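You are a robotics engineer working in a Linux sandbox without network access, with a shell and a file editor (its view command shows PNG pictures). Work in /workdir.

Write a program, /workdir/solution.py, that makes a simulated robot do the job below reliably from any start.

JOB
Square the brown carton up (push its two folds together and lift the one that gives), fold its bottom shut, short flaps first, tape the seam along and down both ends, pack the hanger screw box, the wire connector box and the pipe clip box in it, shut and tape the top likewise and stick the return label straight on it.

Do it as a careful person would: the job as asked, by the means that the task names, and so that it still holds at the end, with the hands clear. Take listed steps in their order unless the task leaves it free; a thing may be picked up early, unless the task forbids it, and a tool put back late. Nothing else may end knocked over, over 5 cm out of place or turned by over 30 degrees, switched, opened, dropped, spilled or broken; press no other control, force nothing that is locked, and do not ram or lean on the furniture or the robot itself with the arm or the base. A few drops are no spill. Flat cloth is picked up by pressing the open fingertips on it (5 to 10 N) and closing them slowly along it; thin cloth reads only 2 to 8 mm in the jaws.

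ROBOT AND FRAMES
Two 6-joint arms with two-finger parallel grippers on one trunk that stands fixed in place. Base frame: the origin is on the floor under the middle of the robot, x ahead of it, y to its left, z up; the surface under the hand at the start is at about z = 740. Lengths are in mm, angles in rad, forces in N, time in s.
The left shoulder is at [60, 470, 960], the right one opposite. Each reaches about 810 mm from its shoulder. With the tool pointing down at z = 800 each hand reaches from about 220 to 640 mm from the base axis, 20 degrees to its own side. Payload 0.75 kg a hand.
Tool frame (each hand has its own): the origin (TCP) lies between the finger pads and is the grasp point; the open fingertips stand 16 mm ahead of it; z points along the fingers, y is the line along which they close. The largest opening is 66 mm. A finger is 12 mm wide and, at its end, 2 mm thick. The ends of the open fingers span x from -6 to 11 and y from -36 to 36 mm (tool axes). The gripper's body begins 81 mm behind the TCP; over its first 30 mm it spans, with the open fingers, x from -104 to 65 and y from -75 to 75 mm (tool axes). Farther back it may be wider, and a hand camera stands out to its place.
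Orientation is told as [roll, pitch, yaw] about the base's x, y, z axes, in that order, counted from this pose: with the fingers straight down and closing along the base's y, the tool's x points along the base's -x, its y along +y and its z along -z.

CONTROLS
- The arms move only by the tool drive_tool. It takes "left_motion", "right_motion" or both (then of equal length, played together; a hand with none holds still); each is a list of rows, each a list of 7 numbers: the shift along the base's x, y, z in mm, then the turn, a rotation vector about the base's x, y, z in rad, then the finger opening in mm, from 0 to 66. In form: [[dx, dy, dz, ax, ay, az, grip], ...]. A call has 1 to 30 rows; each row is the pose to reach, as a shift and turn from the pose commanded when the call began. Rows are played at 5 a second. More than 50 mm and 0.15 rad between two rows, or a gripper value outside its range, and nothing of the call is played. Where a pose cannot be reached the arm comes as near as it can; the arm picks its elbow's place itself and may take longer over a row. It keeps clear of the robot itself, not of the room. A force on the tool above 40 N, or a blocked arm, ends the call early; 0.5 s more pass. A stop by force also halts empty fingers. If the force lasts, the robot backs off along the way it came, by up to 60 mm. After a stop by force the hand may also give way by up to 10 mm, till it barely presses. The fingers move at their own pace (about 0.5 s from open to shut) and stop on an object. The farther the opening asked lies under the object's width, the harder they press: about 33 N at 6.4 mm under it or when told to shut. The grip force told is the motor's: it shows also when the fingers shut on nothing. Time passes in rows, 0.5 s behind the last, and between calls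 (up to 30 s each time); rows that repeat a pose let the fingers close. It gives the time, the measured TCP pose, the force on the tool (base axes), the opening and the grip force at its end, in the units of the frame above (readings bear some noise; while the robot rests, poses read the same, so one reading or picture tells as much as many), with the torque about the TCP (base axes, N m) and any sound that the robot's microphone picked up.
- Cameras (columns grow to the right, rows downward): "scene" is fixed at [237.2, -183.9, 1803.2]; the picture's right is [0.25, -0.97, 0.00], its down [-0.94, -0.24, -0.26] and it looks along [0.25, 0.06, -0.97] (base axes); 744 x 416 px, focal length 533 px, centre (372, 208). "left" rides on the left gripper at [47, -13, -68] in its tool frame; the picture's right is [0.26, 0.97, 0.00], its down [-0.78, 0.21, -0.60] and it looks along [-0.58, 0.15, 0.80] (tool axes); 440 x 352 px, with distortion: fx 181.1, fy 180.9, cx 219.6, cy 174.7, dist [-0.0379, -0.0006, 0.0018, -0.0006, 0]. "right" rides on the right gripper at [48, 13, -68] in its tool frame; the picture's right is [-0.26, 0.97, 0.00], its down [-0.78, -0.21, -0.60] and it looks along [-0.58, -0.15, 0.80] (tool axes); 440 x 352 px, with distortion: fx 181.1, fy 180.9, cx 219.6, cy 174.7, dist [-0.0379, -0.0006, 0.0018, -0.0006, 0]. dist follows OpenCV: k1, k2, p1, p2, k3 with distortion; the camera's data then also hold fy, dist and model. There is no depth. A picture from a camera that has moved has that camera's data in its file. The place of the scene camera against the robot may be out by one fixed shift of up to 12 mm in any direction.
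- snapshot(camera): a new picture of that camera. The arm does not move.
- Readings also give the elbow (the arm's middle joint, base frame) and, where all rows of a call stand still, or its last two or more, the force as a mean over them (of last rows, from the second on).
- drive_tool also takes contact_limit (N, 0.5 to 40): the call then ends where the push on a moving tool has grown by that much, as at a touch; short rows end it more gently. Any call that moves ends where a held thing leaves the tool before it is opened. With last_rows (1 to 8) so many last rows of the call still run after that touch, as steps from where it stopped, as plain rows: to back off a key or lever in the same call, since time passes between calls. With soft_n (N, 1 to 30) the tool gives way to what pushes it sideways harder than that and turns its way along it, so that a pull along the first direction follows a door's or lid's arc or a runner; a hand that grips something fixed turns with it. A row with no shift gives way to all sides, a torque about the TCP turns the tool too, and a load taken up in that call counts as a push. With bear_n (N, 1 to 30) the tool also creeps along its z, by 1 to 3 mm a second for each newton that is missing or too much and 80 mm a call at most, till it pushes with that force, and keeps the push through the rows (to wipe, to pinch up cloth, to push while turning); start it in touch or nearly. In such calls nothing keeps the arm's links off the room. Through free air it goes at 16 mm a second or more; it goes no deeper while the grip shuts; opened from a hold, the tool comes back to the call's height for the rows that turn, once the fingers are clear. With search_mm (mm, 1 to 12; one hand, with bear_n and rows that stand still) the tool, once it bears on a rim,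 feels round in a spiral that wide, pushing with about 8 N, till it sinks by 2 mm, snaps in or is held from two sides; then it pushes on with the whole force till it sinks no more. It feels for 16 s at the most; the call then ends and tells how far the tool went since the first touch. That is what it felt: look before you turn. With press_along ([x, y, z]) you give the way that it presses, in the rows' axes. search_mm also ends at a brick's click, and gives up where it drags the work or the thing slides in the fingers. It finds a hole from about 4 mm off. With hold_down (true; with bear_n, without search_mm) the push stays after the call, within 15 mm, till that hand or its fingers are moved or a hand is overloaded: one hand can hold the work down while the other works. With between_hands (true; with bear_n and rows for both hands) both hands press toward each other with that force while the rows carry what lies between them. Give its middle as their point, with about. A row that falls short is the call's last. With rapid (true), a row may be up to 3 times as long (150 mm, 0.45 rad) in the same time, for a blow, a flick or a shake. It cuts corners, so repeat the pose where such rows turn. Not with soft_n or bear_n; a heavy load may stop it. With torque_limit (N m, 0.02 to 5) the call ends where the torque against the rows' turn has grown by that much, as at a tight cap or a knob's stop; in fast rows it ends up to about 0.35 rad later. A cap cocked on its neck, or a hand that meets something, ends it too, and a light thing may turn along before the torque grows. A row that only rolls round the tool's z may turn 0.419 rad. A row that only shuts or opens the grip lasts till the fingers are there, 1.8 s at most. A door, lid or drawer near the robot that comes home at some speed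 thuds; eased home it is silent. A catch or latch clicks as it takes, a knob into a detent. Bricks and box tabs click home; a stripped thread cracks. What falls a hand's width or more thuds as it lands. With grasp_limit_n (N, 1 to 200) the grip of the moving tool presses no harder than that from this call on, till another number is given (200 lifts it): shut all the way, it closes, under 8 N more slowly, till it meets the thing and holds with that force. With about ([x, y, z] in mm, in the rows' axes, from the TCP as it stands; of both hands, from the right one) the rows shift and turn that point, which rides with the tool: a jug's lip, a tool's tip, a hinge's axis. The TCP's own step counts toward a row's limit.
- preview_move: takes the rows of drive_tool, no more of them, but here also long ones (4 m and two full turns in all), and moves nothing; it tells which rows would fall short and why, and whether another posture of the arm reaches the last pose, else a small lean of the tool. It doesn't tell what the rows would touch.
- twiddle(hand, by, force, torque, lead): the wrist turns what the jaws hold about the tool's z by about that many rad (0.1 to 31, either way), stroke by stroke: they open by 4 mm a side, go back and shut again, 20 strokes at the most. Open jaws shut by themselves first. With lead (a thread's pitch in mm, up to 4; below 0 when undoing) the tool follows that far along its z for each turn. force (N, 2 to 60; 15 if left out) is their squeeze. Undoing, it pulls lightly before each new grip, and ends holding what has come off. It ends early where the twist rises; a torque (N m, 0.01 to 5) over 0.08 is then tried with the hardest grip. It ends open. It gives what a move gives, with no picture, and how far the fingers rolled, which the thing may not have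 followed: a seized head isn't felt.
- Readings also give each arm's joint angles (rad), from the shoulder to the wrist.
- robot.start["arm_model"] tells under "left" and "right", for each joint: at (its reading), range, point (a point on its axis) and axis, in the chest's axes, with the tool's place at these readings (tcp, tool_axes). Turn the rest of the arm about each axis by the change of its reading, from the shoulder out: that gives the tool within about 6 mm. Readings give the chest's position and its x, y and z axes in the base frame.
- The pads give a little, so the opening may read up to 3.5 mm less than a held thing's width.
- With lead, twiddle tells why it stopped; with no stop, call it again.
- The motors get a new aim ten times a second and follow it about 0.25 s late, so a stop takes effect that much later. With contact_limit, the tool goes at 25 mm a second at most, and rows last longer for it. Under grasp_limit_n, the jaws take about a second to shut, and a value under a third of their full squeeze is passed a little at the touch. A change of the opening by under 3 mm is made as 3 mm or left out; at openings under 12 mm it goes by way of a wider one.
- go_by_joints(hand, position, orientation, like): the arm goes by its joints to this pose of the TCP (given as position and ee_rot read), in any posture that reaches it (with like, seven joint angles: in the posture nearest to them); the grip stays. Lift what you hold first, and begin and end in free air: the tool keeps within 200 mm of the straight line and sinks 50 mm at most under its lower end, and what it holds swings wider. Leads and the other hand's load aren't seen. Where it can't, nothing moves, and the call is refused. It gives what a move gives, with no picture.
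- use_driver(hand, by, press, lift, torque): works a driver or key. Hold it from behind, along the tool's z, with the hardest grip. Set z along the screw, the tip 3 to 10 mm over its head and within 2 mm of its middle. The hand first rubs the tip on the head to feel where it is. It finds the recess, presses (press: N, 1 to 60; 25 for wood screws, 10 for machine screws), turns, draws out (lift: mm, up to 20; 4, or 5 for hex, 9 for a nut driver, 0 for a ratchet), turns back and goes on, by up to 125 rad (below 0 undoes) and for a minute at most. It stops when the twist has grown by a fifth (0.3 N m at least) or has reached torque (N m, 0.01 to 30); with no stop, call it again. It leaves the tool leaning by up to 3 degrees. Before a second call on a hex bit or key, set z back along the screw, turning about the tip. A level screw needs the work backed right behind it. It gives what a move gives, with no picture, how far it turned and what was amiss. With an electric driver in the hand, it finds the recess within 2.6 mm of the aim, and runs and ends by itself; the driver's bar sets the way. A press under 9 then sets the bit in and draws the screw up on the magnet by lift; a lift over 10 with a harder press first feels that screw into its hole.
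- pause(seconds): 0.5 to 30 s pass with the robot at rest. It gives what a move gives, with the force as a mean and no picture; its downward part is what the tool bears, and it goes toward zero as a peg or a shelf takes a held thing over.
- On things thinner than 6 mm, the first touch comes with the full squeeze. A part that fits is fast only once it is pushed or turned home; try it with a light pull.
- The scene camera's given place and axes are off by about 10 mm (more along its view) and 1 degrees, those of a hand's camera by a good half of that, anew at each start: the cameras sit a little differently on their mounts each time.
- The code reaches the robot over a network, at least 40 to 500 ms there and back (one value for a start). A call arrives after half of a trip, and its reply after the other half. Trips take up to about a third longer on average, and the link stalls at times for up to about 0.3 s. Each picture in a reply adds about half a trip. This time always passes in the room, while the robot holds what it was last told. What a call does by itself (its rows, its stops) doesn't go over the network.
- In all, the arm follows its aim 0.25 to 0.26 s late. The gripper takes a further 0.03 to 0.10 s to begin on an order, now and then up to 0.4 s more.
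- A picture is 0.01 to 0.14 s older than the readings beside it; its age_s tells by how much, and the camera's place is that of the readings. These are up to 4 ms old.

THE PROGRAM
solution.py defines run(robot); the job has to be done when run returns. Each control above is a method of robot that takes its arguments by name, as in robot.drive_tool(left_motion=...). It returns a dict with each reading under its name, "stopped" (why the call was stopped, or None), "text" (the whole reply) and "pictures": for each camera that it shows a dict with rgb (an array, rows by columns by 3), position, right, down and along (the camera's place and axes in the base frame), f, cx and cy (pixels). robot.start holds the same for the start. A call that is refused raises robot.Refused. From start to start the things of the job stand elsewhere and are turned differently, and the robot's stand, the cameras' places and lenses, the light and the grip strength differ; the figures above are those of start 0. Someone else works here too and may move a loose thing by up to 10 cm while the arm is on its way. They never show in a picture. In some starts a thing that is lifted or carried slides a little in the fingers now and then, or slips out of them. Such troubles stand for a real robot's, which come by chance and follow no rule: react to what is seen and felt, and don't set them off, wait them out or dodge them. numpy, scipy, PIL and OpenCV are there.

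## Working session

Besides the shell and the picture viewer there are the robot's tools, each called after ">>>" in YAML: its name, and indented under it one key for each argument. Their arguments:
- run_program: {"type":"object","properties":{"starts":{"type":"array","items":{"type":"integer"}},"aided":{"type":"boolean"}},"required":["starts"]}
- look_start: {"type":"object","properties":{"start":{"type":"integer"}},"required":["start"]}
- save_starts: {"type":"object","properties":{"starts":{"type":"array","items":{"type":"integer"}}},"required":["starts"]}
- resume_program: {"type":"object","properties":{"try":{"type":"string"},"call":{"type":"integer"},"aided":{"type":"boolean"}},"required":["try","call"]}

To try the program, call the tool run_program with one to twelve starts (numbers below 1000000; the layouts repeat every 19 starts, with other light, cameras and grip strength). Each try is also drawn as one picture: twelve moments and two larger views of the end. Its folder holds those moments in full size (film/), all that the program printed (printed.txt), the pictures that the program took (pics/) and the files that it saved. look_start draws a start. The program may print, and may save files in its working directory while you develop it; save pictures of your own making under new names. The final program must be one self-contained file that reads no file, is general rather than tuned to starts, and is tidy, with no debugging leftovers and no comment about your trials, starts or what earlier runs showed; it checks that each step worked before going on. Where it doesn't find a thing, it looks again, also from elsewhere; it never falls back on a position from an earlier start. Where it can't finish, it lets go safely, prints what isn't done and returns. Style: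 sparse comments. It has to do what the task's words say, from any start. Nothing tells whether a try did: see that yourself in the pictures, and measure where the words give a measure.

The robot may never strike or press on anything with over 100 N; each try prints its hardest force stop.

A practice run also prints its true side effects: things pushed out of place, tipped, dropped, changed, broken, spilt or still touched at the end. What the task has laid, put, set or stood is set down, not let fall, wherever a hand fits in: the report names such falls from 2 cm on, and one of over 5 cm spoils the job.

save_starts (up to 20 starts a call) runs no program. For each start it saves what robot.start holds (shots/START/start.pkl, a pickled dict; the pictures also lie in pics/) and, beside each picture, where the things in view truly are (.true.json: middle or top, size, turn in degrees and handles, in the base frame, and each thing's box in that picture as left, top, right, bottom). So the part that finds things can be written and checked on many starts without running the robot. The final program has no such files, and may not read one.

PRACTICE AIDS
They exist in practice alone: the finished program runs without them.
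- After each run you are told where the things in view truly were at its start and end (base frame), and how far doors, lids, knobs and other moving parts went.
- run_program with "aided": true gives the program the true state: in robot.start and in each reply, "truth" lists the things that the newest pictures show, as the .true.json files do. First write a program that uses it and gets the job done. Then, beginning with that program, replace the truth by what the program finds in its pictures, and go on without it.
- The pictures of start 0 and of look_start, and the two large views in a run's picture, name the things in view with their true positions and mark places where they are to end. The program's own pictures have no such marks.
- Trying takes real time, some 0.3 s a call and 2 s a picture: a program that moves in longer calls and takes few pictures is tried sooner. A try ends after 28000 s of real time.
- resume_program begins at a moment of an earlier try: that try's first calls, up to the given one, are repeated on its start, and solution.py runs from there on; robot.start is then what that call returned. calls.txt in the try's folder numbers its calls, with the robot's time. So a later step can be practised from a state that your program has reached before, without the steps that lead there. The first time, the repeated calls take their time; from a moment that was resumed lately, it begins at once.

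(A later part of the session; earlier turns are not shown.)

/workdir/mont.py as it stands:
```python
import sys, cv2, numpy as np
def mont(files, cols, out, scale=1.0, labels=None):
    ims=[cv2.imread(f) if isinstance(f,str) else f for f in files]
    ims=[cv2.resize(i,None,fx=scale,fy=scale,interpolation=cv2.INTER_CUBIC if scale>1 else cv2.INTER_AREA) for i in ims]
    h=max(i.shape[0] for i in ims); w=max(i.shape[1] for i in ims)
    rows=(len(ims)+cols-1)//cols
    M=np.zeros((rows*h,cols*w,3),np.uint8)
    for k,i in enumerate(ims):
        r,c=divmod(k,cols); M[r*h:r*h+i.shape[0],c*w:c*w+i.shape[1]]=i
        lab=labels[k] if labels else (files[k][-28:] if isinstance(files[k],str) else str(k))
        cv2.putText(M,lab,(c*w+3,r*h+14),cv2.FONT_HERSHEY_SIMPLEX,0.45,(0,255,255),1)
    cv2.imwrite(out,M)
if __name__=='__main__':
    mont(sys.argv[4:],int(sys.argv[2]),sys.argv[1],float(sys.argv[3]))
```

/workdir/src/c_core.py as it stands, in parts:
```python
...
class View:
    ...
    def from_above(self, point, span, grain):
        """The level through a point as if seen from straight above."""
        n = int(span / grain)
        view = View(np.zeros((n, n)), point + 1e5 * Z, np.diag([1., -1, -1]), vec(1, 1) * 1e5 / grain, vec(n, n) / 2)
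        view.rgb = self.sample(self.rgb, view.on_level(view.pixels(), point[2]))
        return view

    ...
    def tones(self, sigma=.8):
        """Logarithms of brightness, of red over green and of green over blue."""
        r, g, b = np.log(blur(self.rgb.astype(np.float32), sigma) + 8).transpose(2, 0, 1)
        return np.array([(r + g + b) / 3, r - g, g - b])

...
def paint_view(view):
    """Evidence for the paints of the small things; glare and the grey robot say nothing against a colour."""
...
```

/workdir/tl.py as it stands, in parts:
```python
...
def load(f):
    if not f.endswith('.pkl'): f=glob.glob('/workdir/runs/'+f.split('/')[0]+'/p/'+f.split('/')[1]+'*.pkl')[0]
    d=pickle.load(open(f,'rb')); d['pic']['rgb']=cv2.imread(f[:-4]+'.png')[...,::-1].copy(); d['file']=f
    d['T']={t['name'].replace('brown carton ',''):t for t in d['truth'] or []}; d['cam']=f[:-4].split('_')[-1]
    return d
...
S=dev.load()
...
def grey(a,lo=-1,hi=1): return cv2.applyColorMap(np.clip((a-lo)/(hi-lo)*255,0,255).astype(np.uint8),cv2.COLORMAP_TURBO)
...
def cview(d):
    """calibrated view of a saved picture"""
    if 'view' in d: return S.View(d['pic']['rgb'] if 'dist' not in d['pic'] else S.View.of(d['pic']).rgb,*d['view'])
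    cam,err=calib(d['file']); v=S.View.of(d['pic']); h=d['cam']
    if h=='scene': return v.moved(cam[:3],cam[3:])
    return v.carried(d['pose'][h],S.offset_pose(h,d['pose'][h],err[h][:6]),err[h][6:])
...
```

```bash
cd /workdir; L=runs/106_start0/log.txt; f(){ sed -n "/^#$1 /,/^#$2 /p" $L | cut -c1-175; echo; }; f 138 150; f 434 449; f 473 473 | head -1; f 838 858
```

```text
#138 L(393,-76,866) lag(1,-5,17) F(-5,6,5) g60 R(403,-428,875) lag(5,-5,8) F(0,-0,3) g60
#139 L(393,-80,836) lag(1,-4,11) F(-7,8,7) g60 R(398,-423,845) lag(4,-1,2) F(-4,1,5) g60
#140 L(393,-84,843) lag(2,-4,14) F(-6,6,4) g60 R(402,-424,846) lag(3,-1,3) F(-5,2,3) g60
#141 L(392,-104,847) lag(3,-4,11) F(-7,9,7) g60 R(402,-407,844) lag(2,2,5) F(4,-2,-2) g60
#142 L(407,-117,845) lag(-12,9,12) F(-12,22,9) g60 R(405,-400,842) lag(-1,-5,7) F(6,-13,-7) g60 bear10
#143 L(408,-117,845) lag(-13,9,12) F(-9,20,7) g60 R(405,-401,842) lag(-1,-5,7) F(6,-12,-6) g60 bear10
span 251.3 [array([120.4,  14.2,  -1.4]), array([-130.7,    5.1,   -4.8])]
#144 L(413,-119,845) lag(-19,5,27) F(2,8,-8) g60 R(408,-400,866) lag(-7,6,6) F(6,-16,-8) g60 bear10
#145 L(417,-119,849) lag(-26,102,110) F(1,-0,-0) g60 R(406,-394,906) lag(-13,97,54) F(-5,1,4) g60 bear10 !!stopped in row 4 (left hand): the force on the tool passed its limit
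#146 L(438,81,901) lag(-20,0,-8) F(-8,16,6) g60 R(433,-204,890) lag(-15,5,4) F(-7,-14,7) g60 bear10
#147 L(438,82,881) lag(-20,-1,-14) F(-6,11,8) g60 R(435,-203,867) lag(-17,5,-1) F(-4,-11,8) g60 bear8
  standing (413,-59,875) 89 moved (13,1) err (-2,-1,-0) l0/0 r0/0 f0/1 b0/2 [92.3]
#149 L(431,82,876) lag(-28,-2,-9) F(10,5,-3) g60 R(429,-203,864) lag(-20,4,3) F(7,-10,1) g60 bear8
  standing (405,-58,875) 89 moved (-7,0) err (-5,0,-0) l0/0 r0/0 f0/1 b0/2 [91.9]
#151 L(430,82,876) lag(-27,-2,-10) F(10,4,-3) g60 R(427,-203,864) lag(-19,4,3) F(6,-8,2) g60 bear3
#152 L(431,113,868) lag(-1,19,-2) F(9,-4,-9) g60 R(429,-237,860) lag(-2,-17,6) F(4,1,-1) g60
#153 L(431,132,1024) lag(-1,1,0) F(1,-1,-6) g60 R(428,-256,1013) lag(-2,-1,7) F(1,0,-7) g60
#154 L(291,468,1097) lag(-0,5,-11) F(0,-0,-5) g60 R(291,-471,1090) lag(-5,5,-6) F(0,-0,-5) g60
  standing (417,-61,875) 88 moved (12,-3) err (5,-0,-0) l0/0 r0/0 f0/1 b0 []
== 2 shut and tape its bottom @call 157 pics 32 clock 342 real 462 cpu 29
  standing (418,-61,875) 88 moved (0,0) err (6,-0,-1) l*-0/0 r*13/0 f0/1 b0 []
#159 L(422,147,1031) lag(4,-1,8) F(-10,7,-3) g56 R(408,-256,1034) lag(3,3,8) F(-7,-3,-2) g56
#160 L(421,101,982) lag(2,-4,9) F(-7,5,-1) g56 R(413,-209,995) lag(0,3,1) F(1,1,4) g56
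#161 L(424,99,982) lag(1,-6,17) F(-0,1,-2) g56 R(415,-207,994) lag(-1,3,4) F(2,1,4) g56
#162 L(423,96,989) lag(-0,-4,19) F(-3,3,-5) g56 R(412,-205,993) lag(-0,2,6) F(-2,-1,-2) g56
#163 L(421,83,988) lag(1,-3,9) F(-11,8,-4) g56 R(411,-204,991) lag(2,3,6) F(-6,-4,-1) g56
#164 L(421,76,989) lag(-1,-6,9) F(-10,10,-3) g56 R(411,-198,992) lag(2,6,7) F(-7,-6,-2) g56
#165 L(424,70,989) lag(-6,-10,9) F(-10,13,-3) g56 R(412,-192,991) lag(-0,9,7) F(-8,-8,-0) g56
#166 L(423,63,988) lag(-10,-16,9) F(-9,15,-0) g56 R(415,-184,990) lag(-5,13,7) F(-8,-10,-0) g56
#167 L(420,48,985) lag(-13,-15,9) F(-10,14,-2) g56 R(412,-171,986) lag(-6,15,7) F(-7,-10,0) g56
#168 L(419,37,978) lag(-14,-17,10) F(-10,14,-1) g56 R(412,-158,980) lag(-7,15,7) F(-6,-11,1) g56
#169 L(414,22,970) lag(-11,-14,7) F(-9,15,-1) g56 R(410,-144,971) lag(-6,13,6) F(-7,-9,1) g56
#170 L(414,13,956) lag(-9,-11,6) F(-10,13,0) g56 R(412,-133,960) lag(-6,9,3) F(-0,-3,6) g56
#171 L(415,7,946) lag(-7,-6,0) F(0,1,7) g56 R(412,-130,947) lag(-4,5,-1) F(4,-0,7) g56
#172 L(411,6,925) lag(2,0,5) F(-10,10,0) g56 R(408,-129,927) lag(2,-0,2) F(-6,-3,2) g56
#173 L(412,14,911) lag(8,4,6) F(-11,9,-1) g56 R(409,-135,913) lag(6,-5,3) F(-7,-4,0) g56
#174 L(419,28,899) lag(7,4,7) F(-12,12,-0) g56 R(413,-150,902) lag(6,-4,3) F(-8,-4,1) g56
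#175 L(418,37,888) lag(8,4,9) F(-13,12,-1) g56 R(413,-158,892) lag(6,-5,4) F(-8,-5,1) g56
#176 L(417,40,885) lag(10,10,7) F(10,-18,6) g56 R(414,-163,890) lag(5,-10,1) F(4,7,4) g56
#178 L(417,13,938) lag(0,-2,18) F(13,-14,0) g56 R(414,-134,945) lag(1,2,16) F(9,8,-1) g56
#179 L(422,62,1011) lag(-3,1,-3) F(11,-10,0) g56 R(413,-185,1014) lag(0,0,2) F(2,2,-4) g56
#180 L(296,467,1110) lag(-8,-1,-19) F(6,-0,4) g56 R(293,-468,1101) lag(-2,1,-12) F(6,1,4) g56
  standing (412,-60,875) 88 moved (-5,1) err (4,-3,-0) l*96 r*96/95 f0/1 b0 [89.3]
== long @call 183 pics 34 clock 387 real 525 cpu 31
#184 R(324,-59,1063) lag(1,-0,9) F(-6,-8,-4) g66
#185 R(326,-57,1036) lag(1,3,2) F(0,1,4) g66
#186 R(328,-55,1001) lag(-1,2,4) F(0,0,4) g66
#187 R(327,-54,1000) lag(-0,1,5) F(-0,-1,5) g2
#188 R(330,-53,1000) lag(-3,1,5) F(3,1,12) g2 bear8
#189 L(523,17,1047) lag(7,1,12) F(-17,11,-6) g0
#190 L(527,15,1024) lag(-0,1,12) F(7,-6,4) g0
#191 L(531,18,998) lag(-3,-1,13) F(18,-12,8) g0
#192 L(529,19,998) lag(-5,-3,14) F(18,-13,7) g0
#193 L(508,25,1001) lag(-14,-11,19) F(20,-11,4) g0
     0 [-9.2 63. ] 4.6
#194 L(490,24,1002) lag(-22,-18,21) F(20,-8,3) g0
     14 [ 8.4 63.8] 13.7
#195 L(468,15,999) lag(-22,-16,16) F(17,-7,3) g0
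     28 [30.2 61.3] 21.4
#196 L(456,16,987) lag(-21,-14,13) F(17,-10,3) g0
     42 [41.9 48.8] 21.3
#197 L(448,17,975) lag(-20,-13,9) F(16,-9,4) g0
     56 [49.9 37.3] 20.5
#198 L(447,14,971) lag(-14,-9,-5) F(5,0,8) g0
     70 [51.2 33.7] 19.5
#199 L(435,9,944) lag(-4,-0,-8) F(5,-3,11) g0
#200 L(436,7,944) lag(-4,3,-8) F(3,-2,16) g0 bear13
    flap down 6.7
#201 R(325,-53,990) lag(-0,3,10) F(-3,-3,0) g66
#202 R(326,-51,1040) lag(-2,0,25) F(-0,1,-6) g66
  standing (414,-55,875) 89 moved (1,4) err (9,-2,-2) l96/95 r96/94 f0/1 b90/90 [87.7]
#204 R(461,-59,1047) lag(-2,4,14) F(-14,-10,-6) g36
#205 R(462,-58,967) lag(-2,3,27) F(16,12,1) g36
#206 R(460,-57,958) lag(-2,4,26) F(15,13,1) g36
#207 R(465,-58,945) lag(-8,5,39) F(7,4,15) g36 bear14
#208 R(467,-58,945) lag(-10,5,-0) F(5,0,17) g36 bear14
#209 L(431,30,1032) lag(7,-2,40) F(0,-1,-7) g0
#210 L(298,28,1032) lag(3,-0,29) F(8,-10,2) g0
#211 L(297,30,1014) lag(3,-5,22) F(2,-2,3) g0
#212 L(300,27,1003) lag(4,-5,18) F(2,-0,4) g0
#213 L(321,23,1001) lag(12,-4,23) F(-10,8,-1) g0
     0 [-8.3 62.7] 4.0
#214 L(338,20,1003) lag(20,1,24) F(-12,9,-1) g0
     14 [ 7.9 64.1] 12.1
#215 L(356,21,996) lag(24,4,24) F(-14,8,-2) g0
     28 [26.4 57.2] 20.2
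#216 L(370,21,987) lag(25,7,21) F(-13,5,1) g0
     42 [39.7 49. ] 23.9
#217 L(380,23,976) lag(24,8,16) F(-9,4,5) g0
     56 [50.2 37.8] 25.4
#218 L(383,29,958) lag(11,3,15) F(4,-4,8) g0
     70 [53.7 20.3] 24.0
#219 L(387,28,944) lag(6,-1,13) F(0,0,9) g0
#220 L(388,27,944) lag(5,1,13) F(-1,3,15) g0 bear13
    flap down 6.2
#221 L(415,22,945) lag(8,1,13) F(-12,8,5) g66
#222 L(418,21,944) lag(5,3,14) F(-3,3,14) g66 bear10
#223 R(458,-116,1006) lag(8,-1,39) F(2,2,-5) g36
#224 R(283,-468,1072) lag(8,1,17) F(7,1,3) g36
  standing (420,-58,875) 90 moved (7,-3) err (7,-4,-0) l96/95 r96/95 f*91/90 b*86/90 [88.1]
== tape @call 226 pics 36 clock 475 real 673 cpu 33
#227 R(439,-729,893) lag(8,-2,8) F(-9,6,0) g56
   share 0.76 [ 448.2 -729.7    9.7]
#229 R(441,-729,816) lag(0,-2,2) F(2,-1,3) g56
#230 R(442,-730,781) lag(-0,-3,3) F(2,-1,3) g56
#231 R(440,-729,779) lag(2,-4,5) F(-6,5,4) g22
#232 R(492,-721,1092) lag(-3,-0,10) F(-11,6,-8) g22
#233 R(472,-730,1078) lag(1,5,22) F(12,-11,0) g22
#234 R(472,-730,1078) lag(-1,4,22) F(12,-10,0) g22
#235 R(472,-730,1078) lag(-1,4,22) F(12,-10,1) g22
   held share 0.75 [28.7 17.  -0.7 -3.5]
   gun right true lean 29 off (3,6,-10) held (29,17,-1,-3) g22
  standing (420,-58,875) 90 moved (0,-0) err (7,-4,-0) l96/95 r96/95 f91/90 b86/90 [88.2]
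#240 R(413,-426,1178) lag(-6,-1,15) F(2,0,-9) g22
== strip1 @call 240 pics 41 clock 505 real 731 cpu 36
#241 R(411,-285,1128) lag(2,0,13) F(-0,-2,-0) g22
   ((-12, 150, 18), []) est (-6,-3,132) true (6,-6,129) slope 22 carton (4,-6) g22
   held share 0.53 [26.8 19.4 -9.1 -5.8]
#244 R(414,-280,1103) lag(1,1,9) F(0,-1,1) g22
   ((-12, 100, 18), []) est (-12,2,101) true (-0,-8,107) slope 22 carton (4,-6) g22
   held share 0.55 [ 28.   21.2 -14.7  -3.6]
off [-5.9  2.9 17.6] [121.1 -45.7 236. ]
#247 R(414,-279,1070) lag(1,1,8) F(0,-2,0) g22
   ((-12, 60, 18), []) est (-12,-0,61) true (1,-8,70) slope 23 carton (4,-6) g22
#249 R(414,-279,1063) lag(1,1,5) F(1,1,3) g22
   ((-12, 50, 18), []) est (-15,1,59) true (-2,-8,70) slope 21 carton (4,-6) g22
#251 R(414,-279,1054) lag(1,0,4) F(1,0,2) g22
   ((-12, 40, 18), []) est (-16,1,52) true (-6,-7,68) slope 19 carton (4,-6) g22
#253 R(415,-278,1047) lag(0,0,2) F(1,-0,4) g22 {'heard': 'rip'}
   ((-12, 30, 18), ['rip']) est (-18,1,47) true (-10,-9,69) slope 17 carton (4,-6) g22
#255 R(415,-279,1035) lag(-0,0,-1) F(1,0,5) g22
   ((-12, 16, 18), []) est (-20,3,39) true (-14,-7,68) slope 15 carton (4,-6) g22
#257 R(415,-308,1034) lag(-1,-2,0) F(3,2,3) g22 {'heard': 'rip'}
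   ((20, 16, 18), ['rip']) est (10,2,37) true (15,-7,69) slope 14 carton (4,-6) g22
#259 R(413,-341,1032) lag(1,-1,2) F(-3,2,3) g22 {'heard': 'rip'}
   ((52, 16, 18), ['rip']) est (42,-1,36) true (47,-10,68) slope 14 carton (4,-6) g22
#261 R(412,-377,1023) lag(2,-2,3) F(-6,3,0) g22 {'heard': 'rip'}
   ((84, 16, 16), ['rip']) est (74,-2,35) true (78,-8,70) slope 11 carton (4,-6) g22
#263 R(413,-409,1014) lag(2,-4,3) F(-6,4,2) g22 {'heard': 'rip'}
   ((114, 16, 14), ['rip']) est (102,-1,36) true (108,-7,69) slope 9 carton (4,-6) g22
#265 R(412,-457,988) lag(3,-2,8) F(-5,5,-2) g22
   ((152, 16, 9), []) est (146,-0,21) true (159,0,34) slope 12 carton (4,-6) g22
#267 R(414,-444,986) lag(1,0,5) F(0,-1,-1) g22
   ((135, 16, 8), []) est (131,1,23) true (145,1,35) slope 11 carton (4,-6) g22
#269 R(413,-439,982) lag(1,5,9) F(4,-6,-6) g22
   ((126, 16, 8), []) est (126,2,20) true (140,2,31) slope 11 carton (4,-6) g22
#271 R(413,-434,980) lag(-1,9,11) F(7,-9,-10) g22 {'heard': 'rip'}
   ((117, 16, 8), ['rip']) est (122,5,18) true (139,4,20) slope 13 carton (4,-6) g22
#273 R(412,-431,980) lag(-3,14,10) F(6,-13,-9) g23 {'heard': 'rip'}
   ((108, 16, 8), ['rip']) est (119,9,16) true (141,6,13) slope 15 carton (5,-4) g23
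#275 R(407,-428,982) lag(-4,21,9) F(6,-15,-8) g23
   ((99, 16, 8), []) est (118,10,15) true (141,4,12) slope 16 carton (7,-2) g23
#277 R(401,-424,957) lag(-4,19,4) F(0,-12,1) g23
   ((96, -14, 8), []) est (115,6,-12) true (141,-1,-15) slope 16 carton (10,1) g23
#279 R(406,-242,1141) lag(-16,20,12) F(-7,-12,-13) g23 {'heard': 'snap'}
   ((78, 16, 60), ['snap']) est (117,-6,6) true (143,-12,20) slope 72 carton (10,1) g23
#281 R(397,-344,1287) lag(-1,1,10) F(-7,-2,-14) g23
   ((245, 140, 70), []) est (242,-21,147) true (262,-29,162) slope 76 carton (10,1) g23
== pass1 @call 282 pics 63 clock 561 real 857 cpu 37
#283 L(428,115,1010) lag(-2,0,23) F(10,-7,-1) g66
#284 L(272,95,1173) lag(-3,-2,18) F(8,-4,3) g66 R(272,-117,1256) lag(-2,-5,10) F(-8,-10,-18) g22
#285 R(274,-112,1228) lag(-6,-6,16) F(9,12,8) g22
#286 R(269,-117,1234) lag(-4,-6,17) F(9,11,8) g22
#287 R(269,-117,1234) lag(-4,-6,17) F(8,10,7) g22
#288 R(269,-118,1234) lag(-5,-5,17) F(3,6,-2) g22
   held share 0.70 [25.8 14.6  1.4 -7.9]
#291 L(265,-55,1186) lag(2,-3,19) F(-5,10,-5) g66
#292 L(270,-62,1184) lag(-1,-4,19) F(-3,8,-0) g66
#293 L(267,-107,1175) lag(1,-3,20) F(-4,10,-4) g66
#294 L(270,-106,1176) lag(-3,-4,19) F(-3,8,-0) g22
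   gun left true lean 82 off (-42,7,7) held (26,15,1,-8) g22
#296 R(268,-118,1235) lag(-3,-5,16) F(2,2,5) g66
#297 R(270,-233,1286) lag(-6,-3,9) F(0,1,-4) g66
   gun left true lean 82 off (-41,7,6) held (26,-31,1,-8) g22
#299 L(319,218,1169) lag(3,8,28) F(1,-2,-4) g22 R(290,-469,1087) lag(1,5,3) F(6,-0,4) g66
#300 L(319,220,1171) lag(-3,-0,23) F(4,-5,-0) g22
#301 L(319,221,1172) lag(-2,-1,22) F(-1,-0,-5) g22
   held share 0.82 [ 26.8 -35.4  -0.2  -0.2]
   gun left true lean 27 off (-42,-2,11) held (27,-35,-0,-0) g22
== strip2 @call 304 pics 70 clock 603 real 926 cpu 38
  standing (408,-38,875) 86 moved (-13,20) err (6,-3,-1) l96/95 r96/94 f*92/90 b*90/90 [88.2]
#306 R(395,-167,1014) lag(4,2,11) F(-7,-4,-1) g66
#307 R(397,-138,984) lag(4,4,8) F(-7,-4,0) g66
#308 R(405,-132,962) lag(0,3,3) F(1,-1,4) g66
#309 R(402,-133,955) lag(-1,2,4) F(4,1,3) g66
#310 R(404,-129,945) lag(-3,-3,14) F(-1,-1,13) g66 bear12
#311 R(404,-129,945) lag(-3,-3,0) F(2,1,15) g66 bear12
#312 L(414,142,1093) lag(-7,-12,25) F(8,-3,-2) g22
   ((-12, 150, 18), []) est (-6,-7,116) true (-3,-13,123) slope 19 carton (5,-3) g22
   held share 0.24 [ 26.6 -37.6  -1.    1.7]
#315 L(418,134,1084) lag(0,-4,20) F(1,0,0) g22
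   ((-12, 100, 18), []) est (-12,1,110) true (-10,-4,115) slope 19 carton (5,-3) g22
   held share 0.23 [ 26.6 -37.7  -2.6   1.7]
off [-6.2  6.5 34. ] [ 87.6  33.6 187.2]
#318 L(418,132,1046) lag(1,-3,20) F(1,-1,2) g22
   ((-12, 60, 18), []) est (-13,-0,71) true (-12,-4,77) slope 19 carton (5,-3) g22
#320 L(419,133,1039) lag(-0,-3,17) F(-0,-1,1) g22
   ((-12, 50, 18), []) est (-13,3,64) true (-13,-1,71) slope 19 carton (5,-3) g22
#322 L(419,132,1034) lag(-1,-3,12) F(2,-2,5) g22 {'heard': 'rip'}
   ((-12, 40, 18), ['rip']) est (-16,3,63) true (-15,-2,69) slope 18 carton (5,-4) g22
#324 L(419,132,1025) lag(-1,-2,6) F(0,0,6) g22
   ((-12, 26, 18), []) est (-18,3,58) true (-20,-2,69) slope 15 carton (5,-4) g22
#326 L(420,160,1016) lag(1,1,15) F(8,-5,-1) g22 {'heard': 'rip'}
   ((20, 26, 18), ['rip']) est (11,-1,47) true (5,-2,68) slope 12 carton (5,-5) g22
#328 L(423,192,1015) lag(0,1,15) F(8,-5,-2) g22 {'heard': 'rip'}
   ((52, 26, 18), ['rip']) est (43,-0,47) true (36,-2,70) slope 12 carton (5,-5) g22
#330 L(426,229,1011) lag(0,-1,13) F(3,-2,1) g22 {'heard': 'rip'}
   ((84, 26, 16), ['rip']) est (78,1,48) true (73,-3,69) slope 10 carton (5,-5) g22
#332 L(427,263,1006) lag(1,-2,12) F(2,-1,4) g22
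   ((114, 26, 14), []) est (109,1,48) true (104,-1,68) slope 9 carton (5,-5) g22
#334 L(429,308,980) lag(2,-2,16) F(0,-1,-1) g22 {'heard': 'snap, rip'}
   ((152, 20, 9), ['snap, rip']) est (148,-0,36) true (151,-5,36) slope 12 carton (5,-5) g22
#336 L(429,297,977) lag(1,-6,15) F(1,4,0) g22 {'heard': 'rip'}
   ((135, 20, 8), ['rip']) est (137,1,35) true (140,-4,34) slope 11 carton (5,-5) g22
#338 L(431,295,975) lag(-3,-13,16) F(3,7,-1) g22
   ((126, 20, 8), []) est (135,7,33) true (138,3,34) slope 10 carton (3,-5) g22
#340 L(430,292,971) lag(-8,-19,20) F(6,9,-5) g22
   ((117, 20, 8), []) est (133,10,29) true (139,6,23) slope 13 carton (3,-5) g22
#342 L(420,282,945) lag(-4,-12,17) F(2,5,2) g23 {'heard': 'rip'}
   ((114, -10, 8), ['rip']) est (122,-3,2) true (139,8,-10) slope 15 carton (-5,-11) g23
#344 L(446,142,1095) lag(-5,-9,20) F(-9,11,-12) g23 {'heard': 'snap'}
   ((96, 20, 60), ['snap']) est (119,-6,23) true (146,8,25) slope 69 carton (-7,-11) g23
#346 L(444,242,1234) lag(-0,-3,21) F(-13,6,-18) g23
   ((245, 140, 70), []) est (245,-18,156) true (270,1,160) slope 77 carton (-5,-11) g23
== pass2 @call 347 pics 90 clock 670 real 1056 cpu 40
#348 R(394,-221,1010) lag(3,2,25) F(2,0,-5) g66
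#349 L(273,-98,1176) lag(-6,0,34) F(6,-10,0) g22 R(273,-277,1270) lag(-5,-2,15) F(2,0,-1) g66
#350 L(273,-97,1175) lag(-7,5,43) F(10,-16,-2) g22
#351 L(269,-95,1183) lag(-5,6,41) F(8,-13,-3) g22
#352 L(268,-94,1184) lag(-5,6,40) F(6,-10,-4) g22
#353 L(268,-94,1185) lag(-4,5,39) F(6,-11,-3) g22
   held share 0.32 [ 99.5 -24.2   1.    1.5]
#357 R(264,-148,1271) lag(2,-1,17) F(-6,-7,-12) g66
#358 R(269,-143,1264) lag(-1,-3,20) F(9,9,12) g66
#359 R(267,-148,1267) lag(-0,-3,20) F(7,8,12) g66
#360 R(268,-129,1227) lag(-1,0,20) F(7,8,10) g66
#361 R(266,-129,1227) lag(0,-0,20) F(0,3,0) g22
< truncated lines 238-1062 >
...g22
== strip1 @call 653 pics 139 clock 1316 real 2064 cpu 77
#654 R(402,-219,1054) lag(4,1,7) F(-0,-0,0) g22
   ((-12, 150, 18), []) est (-5,4,137) true (8,-5,144) slope 21 carton (4,-7) g22
   held share 0.57 [27.5 16.7 -4.5 -7.9]
#657 R(398,-212,1021) lag(2,1,-0) F(0,-0,1) g22
   ((-12, 100, 18), []) est (-11,-1,102) true (1,-10,111) slope 21 carton (4,-7) g22
   held share 0.56 [28.3 16.1 -3.7 -7.7]
off [-7.  -3.7 13.1] [123.5 -34.7 229. ]
#660 R(398,-211,982) lag(3,0,-2) F(1,1,1) g22
   ((-12, 60, 18), []) est (-12,-2,63) true (-0,-7,72) slope 21 carton (4,-7) g22
#662 R(399,-210,974) lag(1,-0,-5) F(1,-1,2) g22
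   ((-12, 50, 18), []) est (-14,-0,59) true (-2,-4,67) slope 21 carton (4,-7) g22
#664 R(399,-209,968) lag(0,-1,-9) F(2,0,4) g22
   ((-12, 40, 18), []) est (-18,1,57) true (-7,-4,68) slope 19 carton (4,-7) g22
#666 R(399,-209,960) lag(-0,-1,-11) F(1,0,4) g22 {'heard': 'rip'}
   ((-12, 30, 18), ['rip']) est (-19,1,53) true (-11,-3,68) slope 16 carton (4,-7) g22
#668 R(400,-209,948) lag(-1,-2,-12) F(2,0,6) g22
   ((-12, 16, 18), []) est (-21,2,43) true (-16,-5,67) slope 14 carton (4,-7) g22
#670 R(398,-238,941) lag(0,-4,-6) F(6,3,-5) g23 {'heard': 'rip'}
   ((20, 16, 18), ['rip']) est (9,-1,34) true (11,-2,69) slope 12 carton (4,-7) g23
#672 R(397,-271,941) lag(1,-3,-6) F(8,3,-4) g23 {'heard': 'rip'}
   ((52, 16, 18), ['rip']) est (42,-1,34) true (45,-3,66) slope 12 carton (4,-7) g23
#674 R(396,-307,936) lag(1,-4,-9) F(2,2,4) g23
   ((84, 16, 16), []) est (76,0,35) true (78,-1,67) slope 11 carton (4,-7) g23
#676 R(394,-339,923) lag(2,-5,-10) F(-3,2,4) g23 {'heard': 'rip'}
   ((114, 10, 14), ['rip']) est (103,-2,34) true (106,-1,68) slope 7 carton (4,-7) g23
#678 R(391,-386,895) lag(5,-4,-4) F(-5,2,1) g23
   ((152, 10, 9), []) est (145,-3,18) true (166,12,3) slope 17 carton (4,-7) g23
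#680 R(394,-373,892) lag(2,-1,-6) F(1,-1,1) g23
   ((135, 10, 8), []) est (130,0,19) true (151,15,6) slope 16 carton (4,-7) g23
#682 R(394,-364,892) lag(2,-1,-6) F(3,-2,-4) g23
   ((126, 10, 8), []) est (121,-1,20) true (142,13,6) slope 16 carton (4,-7) g23
#684 R(399,-362,892) lag(-2,7,-5) F(2,-5,-2) g23 {'heard': 'rip'}
   ((117, 10, 8), ['rip']) est (120,11,18) true (141,25,5) slope 16 carton (4,-7) g23
#686 R(396,-361,889) lag(-6,14,-2) F(4,-11,-10) g23
   ((108, 10, 8), []) est (120,15,13) true (142,29,-0) slope 17 carton (4,-7) g23
#688 R(389,-359,862) lag(-9,16,-6) F(3,-11,1) g23
   ((105, -20, 8), []) est (120,12,-15) true (142,27,-27) slope 17 carton (4,-7) g23
#690 R(390,-188,1052) lag(-14,16,-1) F(-5,-13,-6) g23 {'heard': 'snap, rip'}
   ((87, 10, 60), ['snap, rip']) est (120,-9,8) true (148,5,16) slope 72 carton (4,-7) g23
#692 R(379,-283,1202) lag(1,-2,1) F(-6,-4,-12) g23 {'heard': 'snap'}
   ((245, 140, 70), ['snap']) est (242,-23,151) true (269,-8,161) slope 78 carton (4,-7) g23
== pass1 @call 693 pics 160 clock 1369 real 2205 cpu 78
#694 L(409,181,932) lag(3,3,17) F(9,-5,-4) g66
#695 L(269,93,1092) lag(1,2,19) F(7,-6,0) g66 R(272,-118,1182) lag(-2,-2,3) F(-6,-7,-12) g22
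#696 R(272,-112,1149) lag(-3,-5,5) F(7,12,2) g22
#697 R(269,-116,1153) lag(-2,-6,5) F(8,10,3) g22
#698 R(269,-117,1154) lag(-2,-6,5) F(4,6,-3) g22
#699 R(269,-117,1154) lag(-2,-5,5) F(4,5,-2) g22
   held share 0.71 [24.2 14.1  1.6 -8.8]
#702 L(264,-54,1106) lag(6,-1,18) F(-5,9,-3) g66
#703 L(269,-61,1103) lag(4,-1,18) F(-5,8,0) g66
#704 L(266,-106,1095) lag(5,-1,19) F(-5,10,-2) g66
#705 L(270,-106,1096) lag(2,-1,18) F(-2,6,-0) g22
   gun left true lean 84 off (-43,7,5) held (24,14,2,-9) g22
#707 R(267,-118,1154) lag(-0,-4,4) F(-4,-4,-5) g66
#708 R(269,-232,1206) lag(-3,-3,-3) F(4,3,3) g66
   gun left true lean 84 off (-43,7,5) held (24,-31,2,-9) g22
#710 L(312,216,1089) lag(11,10,22) F(1,-2,-4) g22 R(291,-468,1097) lag(0,2,-7) F(5,1,3) g66
#711 L(312,218,1091) lag(5,2,22) F(1,-1,-3) g22
#712 L(312,218,1091) lag(5,2,22) F(4,-6,-0) g22
   held share 0.78 [ 30.3 -37.    0.1  -0.5]
   gun left true lean 29 off (-44,-2,10) held (30,-37,0,-1) g22
== strip2 @call 715 pics 167 clock 1410 real 2272 cpu 79
  standing (414,12,793) 90 moved (-2,5) err (7,-3,0) l96/97 r95/90 f*90/90 b*91/90 [88.2]
#717 R(409,-117,942) lag(5,1,1) F(-6,-5,0) g66
#718 R(409,-87,912) lag(5,3,-2) F(-7,-5,1) g66
#719 R(414,-83,877) lag(6,1,-4) F(-4,-3,3) g66
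#720 R(420,-77,860) lag(-0,-5,12) F(-2,-2,13) g66 bear12
#721 R(420,-77,860) lag(-1,-5,0) F(-1,-0,15) g66 bear12
#722 L(403,187,1021) lag(1,-12,18) F(1,0,1) g22
   ((-12, 150, 18), []) est (-9,-9,129) true (-3,-6,134) slope 19 carton (3,-6) g22
   held share 0.24 [ 29.  -39.9  -0.7   1.2]
#725 L(409,181,991) lag(7,0,16) F(-2,-1,1) g22
   ((-12, 100, 18), []) est (-12,-1,101) true (-9,-4,104) slope 19 carton (3,-6) g22
   held share 0.21 [ 29.4 -39.   -1.1   1.1]
off [-2.5  9.  20.7] [ 94.8  32.1 181.8]
#728 L(410,182,954) lag(7,-0,15) F(2,-0,2) g22
   ((-12, 60, 18), []) est (-13,-1,64) true (-9,-2,69) slope 19 carton (3,-6) g22
#730 L(412,181,949) lag(5,1,9) F(1,-0,4) g22
   ((-12, 50, 18), []) est (-16,1,63) true (-12,1,67) slope 18 carton (3,-6) g22
#732 L(413,181,942) lag(4,1,5) F(1,-1,5) g22 {'heard': 'rip'}
   ((-12, 40, 18), ['rip']) est (-17,2,60) true (-16,-1,68) slope 15 carton (3,-6) g22
#734 L(414,181,930) lag(3,1,4) F(1,-1,7) g22
   ((-12, 26, 18), []) est (-19,4,49) true (-21,-0,67) slope 12 carton (3,-6) g22
#736 L(413,209,926) lag(3,4,8) F(6,-4,-1) g23 {'heard': 'rip'}
   ((20, 26, 18), ['rip']) est (10,2,44) true (6,1,66) slope 10 carton (3,-6) g23
#738 L(412,242,925) lag(4,4,8) F(7,-4,-2) g23 {'heard': 'rip'}
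   ((52, 26, 18), ['rip']) est (42,1,45) true (38,-1,66) slope 10 carton (3,-6) g23
#740 L(412,278,920) lag(3,3,7) F(2,-2,5) g23 {'heard': 'rip'}
   ((84, 26, 16), ['rip']) est (76,1,45) true (73,-3,66) slope 9 carton (3,-6) g23
#742 L(412,311,913) lag(4,2,8) F(1,-1,4) g23 {'heard': 'rip'}
   ((114, 26, 14), ['rip']) est (107,-1,44) true (104,-4,68) slope 6 carton (3,-6) g23
#744 L(407,355,889) lag(9,3,15) F(-6,-2,2) g22 {'heard': 'rip'}
   ((152, 26, 9), ['rip']) est (147,-5,30) true (153,-5,25) slope 12 carton (3,-6) g22
#746 L(410,343,887) lag(7,-1,13) F(-3,0,2) g22
   ((135, 26, 8), []) est (134,-2,31) true (139,-2,27) slope 11 carton (3,-6) g22
#748 L(415,343,888) lag(3,-10,12) F(-2,7,1) g22 {'heard': 'rip'}
   ((126, 26, 8), ['rip']) est (134,9,32) true (140,10,26) slope 12 carton (3,-6) g22
#750 L(414,340,887) lag(-2,-15,13) F(5,9,-5) g22
   ((117, 26, 8), []) est (131,12,30) true (140,9,18) slope 14 carton (3,-6) g22
#752 L(406,337,859) lag(-3,-16,12) F(3,10,1) g23 {'heard': 'rip, snap, rip'}
   ((114, -4, 8), ['rip, snap, rip']) est (130,6,0) true (139,4,-14) slope 15 carton (3,-6) g23
#754 L(449,202,1006) lag(-6,-16,14) F(-9,13,-8) g23 {'heard': 'snap'}
   ((96, 26, 60), ['snap']) est (128,-3,18) true (146,-4,21) slope 69 carton (3,-6) g23
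#756 L(442,291,1128) lag(3,2,27) F(0,0,-11) g23
   ((245, 140, 70), []) est (243,-20,136) true (260,-19,140) slope 76 carton (3,-6) g23
== pass2 @call 757 pics 187 clock 1476 real 2414 cpu 81
#758 R(417,-172,927) lag(3,4,24) F(8,4,-2) g66
#759 L(265,-95,1111) lag(3,-2,21) F(1,-0,1) g22 R(268,-280,1190) lag(-1,1,14) F(3,2,0) g66
#760 L(270,-96,1099) lag(6,2,20) F(1,-2,1) g22
#761 L(270,-95,1098) lag(5,2,20) F(0,-1,0) g22
#762 L(270,-95,1098) lag(5,2,20) F(-0,-1,0) g22
   held share 0.35 [ 89.8 -31.4   1.    1.9]
#766 R(270,-147,1193) lag(3,4,15) F(-5,-6,-6) g66
#767 R(274,-140,1185) lag(-2,2,19) F(7,8,7) g66
#768 R(269,-143,1189) lag(-2,2,19) F(7,8,8) g66
#769 R(266,-124,1155) lag(1,4,14) F(2,2,5) g66
#770 R(268,-124,1147) lag(3,5,15) F(-2,-3,-2) g66
#771 R(268,-123,1147) lag(2,5,15) F(-2,-4,1) g22
   gun right true lean 19 off (4,5,2) held (90,-31,1,2) g22
#773 L(270,-95,1095) lag(5,2,23) F(-1,3,-2) g66
#774 L(273,42,1108) lag(2,4,17) F(6,-8,-0) g66
   gun right true lean 19 off (4,6,2) held (90,11,1,2) g22
#776 L(285,467,1077) lag(6,4,13) F(1,-1,-7) g66
== back @call 777 pics 192 clock 1516 real 2466 cpu 82
#778 R(269,-124,1142) lag(2,5,20) F(-4,-4,-3) g22
#779 R(269,-123,1142) lag(2,4,20) F(-1,-3,0) g22
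   held share 0.67 [20.9  9.7  0.8  0.5]
#782 R(571,-714,1050) lag(7,13,43) F(13,-11,-3) g22
#783 R(567,-711,994) lag(6,2,22) F(0,1,0) g22
#784 R(567,-712,993) lag(5,3,23) F(-2,1,-0) g22
#785 R(441,-733,814) lag(4,2,12) F(1,-0,2) g22
#786 R(441,-733,782) lag(6,4,14) F(0,-2,2) g22
#787 R(442,-732,781) lag(6,4,14) F(2,-2,4) g56
#788 R(440,-730,886) lag(8,2,30) F(1,-1,-6) g56
#789 R(437,-730,877) lag(4,-1,23) F(9,-6,-2) g56
   share 0.75 [ 452.7 -735.9   11.3]
   gun off by [ 3.6 -3.7  0. ] 1.6
#791 L(292,470,1088) lag(-2,-0,3) F(5,2,4) g66 R(289,-475,1076) lag(-2,3,13) F(7,-0,2) g56
== check @call 792 pics 195 clock 1551 real 2515 cpu 84
  standing (415,10,793) 89 moved (0,-1) err ? l96 r95 f90 b91 []
#795 L(416,228,895) lag(1,-4,4) F(-0,2,4) g66 R(410,-207,895) lag(3,2,5) F(0,-0,4) g66
#798 L(289,469,1083) lag(2,3,6) F(1,0,-6) g66 R(289,-468,1082) lag(-1,-2,6) F(0,0,-4) g66
   tape 1 [30 32 35 35 38 40 41 42 44 45 46 47  0  0  0  0]
   tape 1 [41 41 40 40 40 39 40 39 36 33 29 25 18 14 14 13]
   tape 1 [58 59 58 57 57 59 59 59 55 51 45 43  0  0  0  0]
   tape -1 [30 28 26 24 21 19 16 13 10  7  6  8  0  0  0  0]
   tape -1 [41 42 43 44 45 46 47 46 43 34 20 22  0  0  0  0]
   tape -1 [58 58 59 59 59 58 59 58 58 59 60 59 46 43 43 46]
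== 9 stick the label on @call 798 pics 199 clock 1564 real 2530 cpu 85
  standing (415,12,793) 89 moved (-0,1) err ? l96 r95 f90 b91 []
   share -0.24 [321.5 138.9  89.1]
   share 0.72 [637.  -73.5 -17.2]
#802 L(289,469,1085) lag(1,1,5) F(1,-0,-4) g66 R(289,-469,1083) lag(1,-1,7) F(1,-0,-4) g66
right 15 90 [415. 170.   0.] 90
base {'left': 210, 'right': 135}
#803 L(414,188,845) lag(4,-5,13) F(-7,2,6) g0 R(408,-165,847) lag(11,-1,9) F(-6,-2,5) g0
#804 L(414,176,810) lag(2,-3,11) F(7,-3,-9) g0 R(406,-155,807) lag(5,6,14) F(1,-0,-8) g0
#805 L(418,175,822) lag(3,-2,12) F(8,-1,-9) g0 R(412,-151,821) lag(6,4,16) F(-2,-0,-7) g0
#806 L(414,156,823) lag(6,-3,11) F(-4,2,-1) g0 R(412,-131,825) lag(6,4,11) F(-3,-2,-2) g0
#807 L(428,155,825) lag(-7,-2,9) F(-7,13,4) g0 R(427,-131,828) lag(-8,3,9) F(-7,-13,5) g0 bear10
span 256.5 [array([129.2,  11.2,  -1.7]), array([-127.3,   14.8,    0.8])]
#808 L(424,299,830) lag(-8,9,5) F(4,9,-6) g0 R(464,16,828) lag(-50,14,6) F(-5,-20,5) g0 bear10
#809 L(421,310,828) lag(-6,11,-3) F(-5,7,4) g0 R(462,28,819) lag(-47,15,6) F(-6,-20,6) g0 bear8
  standing (400,162,793) 99 moved (-15,-8) err (8,-3,-0) l96/97 r95/90 f90/90 b91/90 [88.2]
#811 L(455,325,827) lag(-6,6,-3) F(-8,7,4) g0 R(453,38,818) lag(-43,12,6) F(-6,-20,6) g0 bear8
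  standing (402,177,793) 94 moved (2,15) err (8,-2,0) l96/97 r95/90 f90/90 b91/90 [88.2]
#813 L(479,326,827) lag(-10,-2,-3) F(-8,9,5) g0 R(448,41,819) lag(-32,1,6) F(-6,-17,6) g0 bear8
#814 L(479,326,827) lag(-10,-2,-2) F(-7,8,4) g0 R(443,42,816) lag(-27,0,9) F(4,-5,-1) g0 bear3
#815 L(479,354,827) lag(-0,22,-2) F(-9,-2,5) g0 R(443,11,810) lag(0,-19,15) F(10,8,-8) g0
#816 L(482,375,977) lag(-4,-0,7) F(1,-1,-7) g0 R(443,-6,968) lag(-2,-3,1) F(4,4,-5) g0
#817 L(297,473,1092) lag(-6,2,-5) F(8,1,4) g0 R(297,-465,1111) lag(-8,-4,-26) F(7,1,4) g0
  standing (413,187,793) 84 moved (11,9) err (7,-3,-0) l96/97 r95/90 f90/90 b91/90 [88.2]
== take @call 820 pics 205 clock 1608 real 2607 cpu 90
#821 R(563,-188,993) lag(5,-7,9) F(-8,-7,1) g30
#822 R(541,-63,824) lag(6,3,10) F(-4,-4,4) g30
#823 R(542,-60,818) lag(4,3,10) F(-6,-9,5) g30
#824 R(545,-59,820) lag(3,2,10) F(-6,-9,5) g30
   share 0.72 [637.  -73.5 -17.2]
#826 R(584,-62,820) lag(3,3,10) F(-9,-10,5) g30
#827 R(585,-62,822) lag(2,3,7) F(-9,-8,6) g0
#828 R(547,-50,923) lag(1,3,30) F(1,0,-5) g0
== lay @call 828 pics 206 clock 1631 real 2631 cpu 91
  standing (413,188,793) 85 moved (-0,1) err (6,-2,1) l96/97 r95/90 f90/90 b91/90 [88.2]
#830 R(364,93,852) lag(-2,11,16) F(-10,-13,1) g0
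#831 R(369,149,938) lag(5,2,16) F(-10,-12,3) g0
#832 R(373,152,932) lag(4,2,12) F(-4,-6,3) g0
#833 R(373,152,928) lag(3,1,13) F(-10,-11,2) g0
   hover (-53,-37,111) yaw 12 tilt 32 []
   label share 1.04 [2.1 1.6 3.4]
#836 R(372,151,911) lag(1,2,31) F(11,14,-7) g0
#837 R(372,152,931) lag(-1,1,30) F(12,15,-6) g0
   hover (-53,-35,114) yaw 9 tilt 32 []
   label share 1.03 [ 3.2  0.3 -0.3]
#840 R(371,150,920) lag(1,1,7) F(1,2,3) g0
   45 (-54,-36,104) yaw 9 tilt 31 []
#842 R(369,143,876) lag(2,1,7) F(1,1,3) g0
   25 (-57,-36,70) yaw 9 tilt 20 []
#844 R(370,137,862) lag(3,0,7) F(1,2,4) g0
   10 (-62,-34,63) yaw 9 tilt 11 []
#846 L(376,248,949) lag(0,-3,1) F(1,-0,4) g40
#847 L(373,207,908) lag(1,-1,2) F(1,0,4) g40
#848 L(374,207,875) lag(-0,-3,1) F(2,-1,4) g40
#849 L(375,206,864) lag(-1,-1,12) F(-1,2,9) g40 bear8
#850 L(375,205,864) lag(-1,-1,0) F(-1,2,12) g40 bear8
   pressed (-63,-35,60) yaw 8 tilt 7 []
#852 R(369,135,858) lag(3,2,11) F(-4,-3,2) g14
#853 R(375,92,855) lag(3,3,27) F(8,12,-8) g14
   drawn (-64,-35,52) yaw 8 tilt 0 []
#855 R(374,44,961) lag(-2,-0,20) F(9,10,-4) g14
#856 L(372,209,936) lag(3,-2,15) F(-0,-0,-5) g40
#857 L(290,468,1080) lag(1,1,10) F(0,-1,-5) g40 R(292,-469,1086) lag(-4,2,-1) F(6,0,2) g14
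  standing (420,242,793) 76 moved (7,54) err (8,-3,0) l96/97 r95/90 f90/90 b91/90 [88.2]
   share 1.08 [371.7 188.1  83.7]
#861 L(387,240,925) lag(2,-2,6) F(-5,3,1) g50
#862 L(391,239,915) lag(-1,-2,2) F(2,-0,4) g50
#863 L(388,238,882) lag(0,-4,1) F(3,-0,4) g50
#864 L(386,237,879) lag(4,-3,4) F(-3,2,3) g50
#865 L(390,236,863) lag(-0,-2,19) F(-0,2,12) g50 bear7
#866 L(390,236,863) lag(-0,-2,0) F(0,3,11) g50 bear7
   dab (-64,-35,52) yaw 8 tilt 0 []
#868 L(384,238,876) lag(7,-1,14) F(-1,-1,-7) g50
#869 L(381,217,883) lag(7,-2,8) F(-6,4,-0) g50
#870 L(388,215,863) lag(0,-0,28) F(0,4,16) g51 bear7
#871 L(388,215,863) lag(0,0,0) F(1,2,11) g50 bear7
   dab (-64,-35,52) yaw 8 tilt 0 []
#873 L(383,218,874) lag(5,-2,16) F(0,-0,-6) g50
#874 L(372,196,875) lag(6,-3,15) F(1,1,-4) g50
#875 L(380,193,863) lag(-1,-0,28) F(-1,2,16) g50 bear7
#876 L(380,193,863) lag(-1,0,0) F(2,1,11) g50 bear7
   dab (-64,-35,52) yaw 8 tilt 0 []
#878 L(373,197,873) lag(7,-3,17) F(-0,0,-7) g50
#879 L(365,175,879) lag(7,-3,12) F(-4,3,-2) g50
#880 L(373,171,863) lag(-1,0,28) F(-0,3,13) g50 bear7
#881 L(373,171,863) lag(-0,1,0) F(2,0,11) g50 bear7
   dab (-64,-35,52) yaw 8 tilt 0 []
#883 L(366,175,874) lag(7,-3,16) F(-1,-0,-7) g50
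#884 L(357,156,878) lag(7,-4,13) F(-3,2,-3) g50
#885 L(363,152,863) lag(1,-1,28) F(-0,3,14) g50 bear7
#886 L(363,152,862) lag(1,-0,0) F(-0,1,11) g50 bear7
   dab (-64,-35,52) yaw 8 tilt 0 []
#888 L(357,157,873) lag(6,-5,17) F(-0,0,-7) g50
#889 L(359,154,951) lag(-1,4,0) F(0,0,-6) g50
#890 L(297,462,1102) lag(-7,5,-12) F(7,-0,3) g50
  standing (420,242,793) 76 moved (0,1) err (8,-2,0) l96/97 r95/90 f90/90 b91/90 [88.2]
   share 1.08 [371.  188.8  83.8]
label at [-63.5 -35.   54. ] 7.5
   end (-64,-35,52) yaw 8 tilt 0 []
ALL DONE
== end @call 894 pics 226 clock 1750 real 2868 cpu 95

#473 L(407,188,848) lag(6,-7,11) F(4,-1,-5) g0 R(410,-167,846) lag(13,-2,11) F(5,3,-7) g0 !!stopped in row 18 (left hand): the force on the tool passed its limit 
```

```bash
cd /workdir; ls runs/106_start7/p/*.pkl | head -24 | xargs -n1 basename | tr '\n' ' '; python3 - <<'E'
from tl import *
fs=sorted(glob.glob('runs/106_start7/p/*.pkl'))[13:19]
out=[]
for f in fs:
    d=load(f); v=cview(d); out.append(v.from_above(S.vec(330,-170,776),300,1.).rgb[...,::-1])
mont(out,6,'v/a.png',.8,[f[-14:-4] for f in fs])
E
```

```text
0002_scene.pkl 0003_left.pkl 0004_right.pkl 0006_left.pkl 0007_right.pkl 0009_left.pkl 0010_right.pkl 0012_left.pkl 0013_right.pkl 0015_left.pkl 0016_right.pkl 0018_left.pkl 0019_right.pkl 0021_scene.pkl 0022_scene.pkl 0023_scene.pkl 0025_left.pkl 0027_left.pkl 0029_left.pkl 0035_scene.pkl 0036_scene.pkl 0037_scene.pkl 0039_left.pkl 0041_left.pkl 
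```

View /workdir/v/a.png

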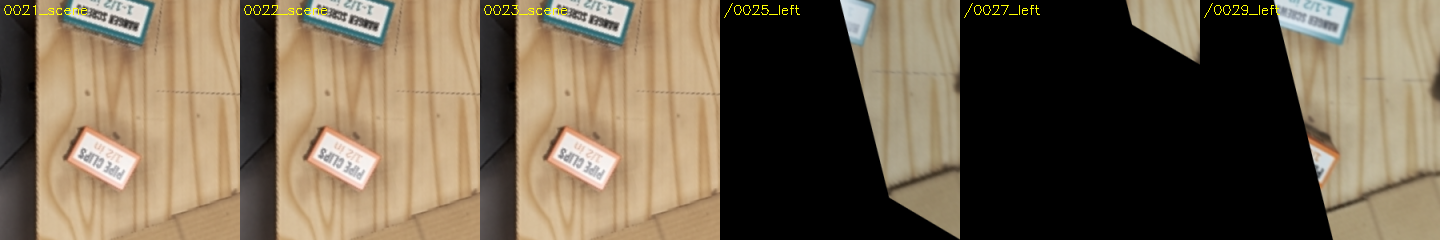

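```bash
cd /workdir; cat tsmall.py | head -50; python3 - <<'E'
from tl import *
out=[];lab=[]
for f,c in ('106_start7/0023',(315,-216)),('106_start7/0039',(710,282)),('106_start7/0041',(710,282)),('106_start2/0023',(400,30)),('106_start2/0023',(295,-26)),('106_start13/0023',(350,-36)):
    d=load(f); v=S.paint_view(cview(d).from_above(S.vec(*c,776),860,1.5)); n=v.shape[0]//2; p=np.s_[n-55:n+55,n-55:n+55]
    t=v.tones()
    out+=[v.rgb[p][...,::-1],grey(t[1][p],-.3,.6),grey(t[2][p],-.3,.6),grey(v.maps[S.ORANGE][p]),grey(v.maps[S.WHITE][p]),grey(v.maps[S.EDGES:].max(0)[p],0,4)]; lab+=[f[4:],'red','yel','orange','white','edge']
mont(out,12,'v/a.png',1.1,lab)
E
```

```text
from tl import *
import sys
def err(k,t,per=180,da=0): return 'none' if k is None else f"{(k.c[:2]-t['centre'][:2]).round()} {S.wrap(k.az-t['yaw']-da,per):.0f}"
SH=[0]
def lg(*a): SH[0]=a[1]
S.log=lg
def one(r):
    out=[]
    fs=[load(f) for f in sorted(glob.glob(f'runs/102_start{r}/p/*.pkl'))]; T={}
    for d in fs[:5][::-1]: T.update(d['T'])
    t0=time.time(); v=cview(fs[0]); E=S.find_edges(v)
    on=lambda p:(p[...,0]>E[0])&(p[...,0]<690)&(p[...,1]<E[1])&(p[...,1]>-420)
    l=S.find_label(v,S.vec(520,0,0),700,on); txt=f"{r} edges {E} label {err(l,T['return label'],360,90)} {SH[0]:.2f}"
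    taken=[S.Thing(S.level(l.at(14),740),l.az,(145,118,75))]
    for n in ('wire connector box','hanger screw box','pipe clip box'):
        b=S.find_box(v,n,S.vec(450,50,740),760,lambda p:on(p)&np.all([t.distance(p)>10 for t in taken],0)); txt+=f" | {n[:4]} {err(b,T[n])} {SH[0]:.2f}"
        if b: taken.append(b)
    g=S.find_gun(cview(fs[3])); txt+=f" | gun {err(g,T['red tape gun'],360)} {SH[0]:.2f} {time.time()-t0:.1f}s"; out.append(txt); txt='   '
    for d in fs:
        if d['step'].startswith('box '):
            n=d['step'][4:]; b=S.find_box(cview(d),n,S.level(d['pose'][d['cam']][0],740),380,lambda p:np.linalg.norm(p[...,:2]-d['pose'][d['cam']][0][:2],axis=-1)<140); txt+=f" {n[0]}{d['cam'][0]}{err(b,d['T'][n])} {SH[0]:.2f}"
        if d['step']=='gun':
            g=S.find_gun(cview(d)); txt+=f" gun{err(g,d['T']['red tape gun'],360)} {SH[0]:.2f}"
    return '\n'.join(out+[txt]).replace('np.float64','').replace('. ',' ').replace('.]',']')
from multiprocessing import Pool
with Pool(2) as p: print('\n'.join(p.map(one,(0,2,5,8,13,16))))
```

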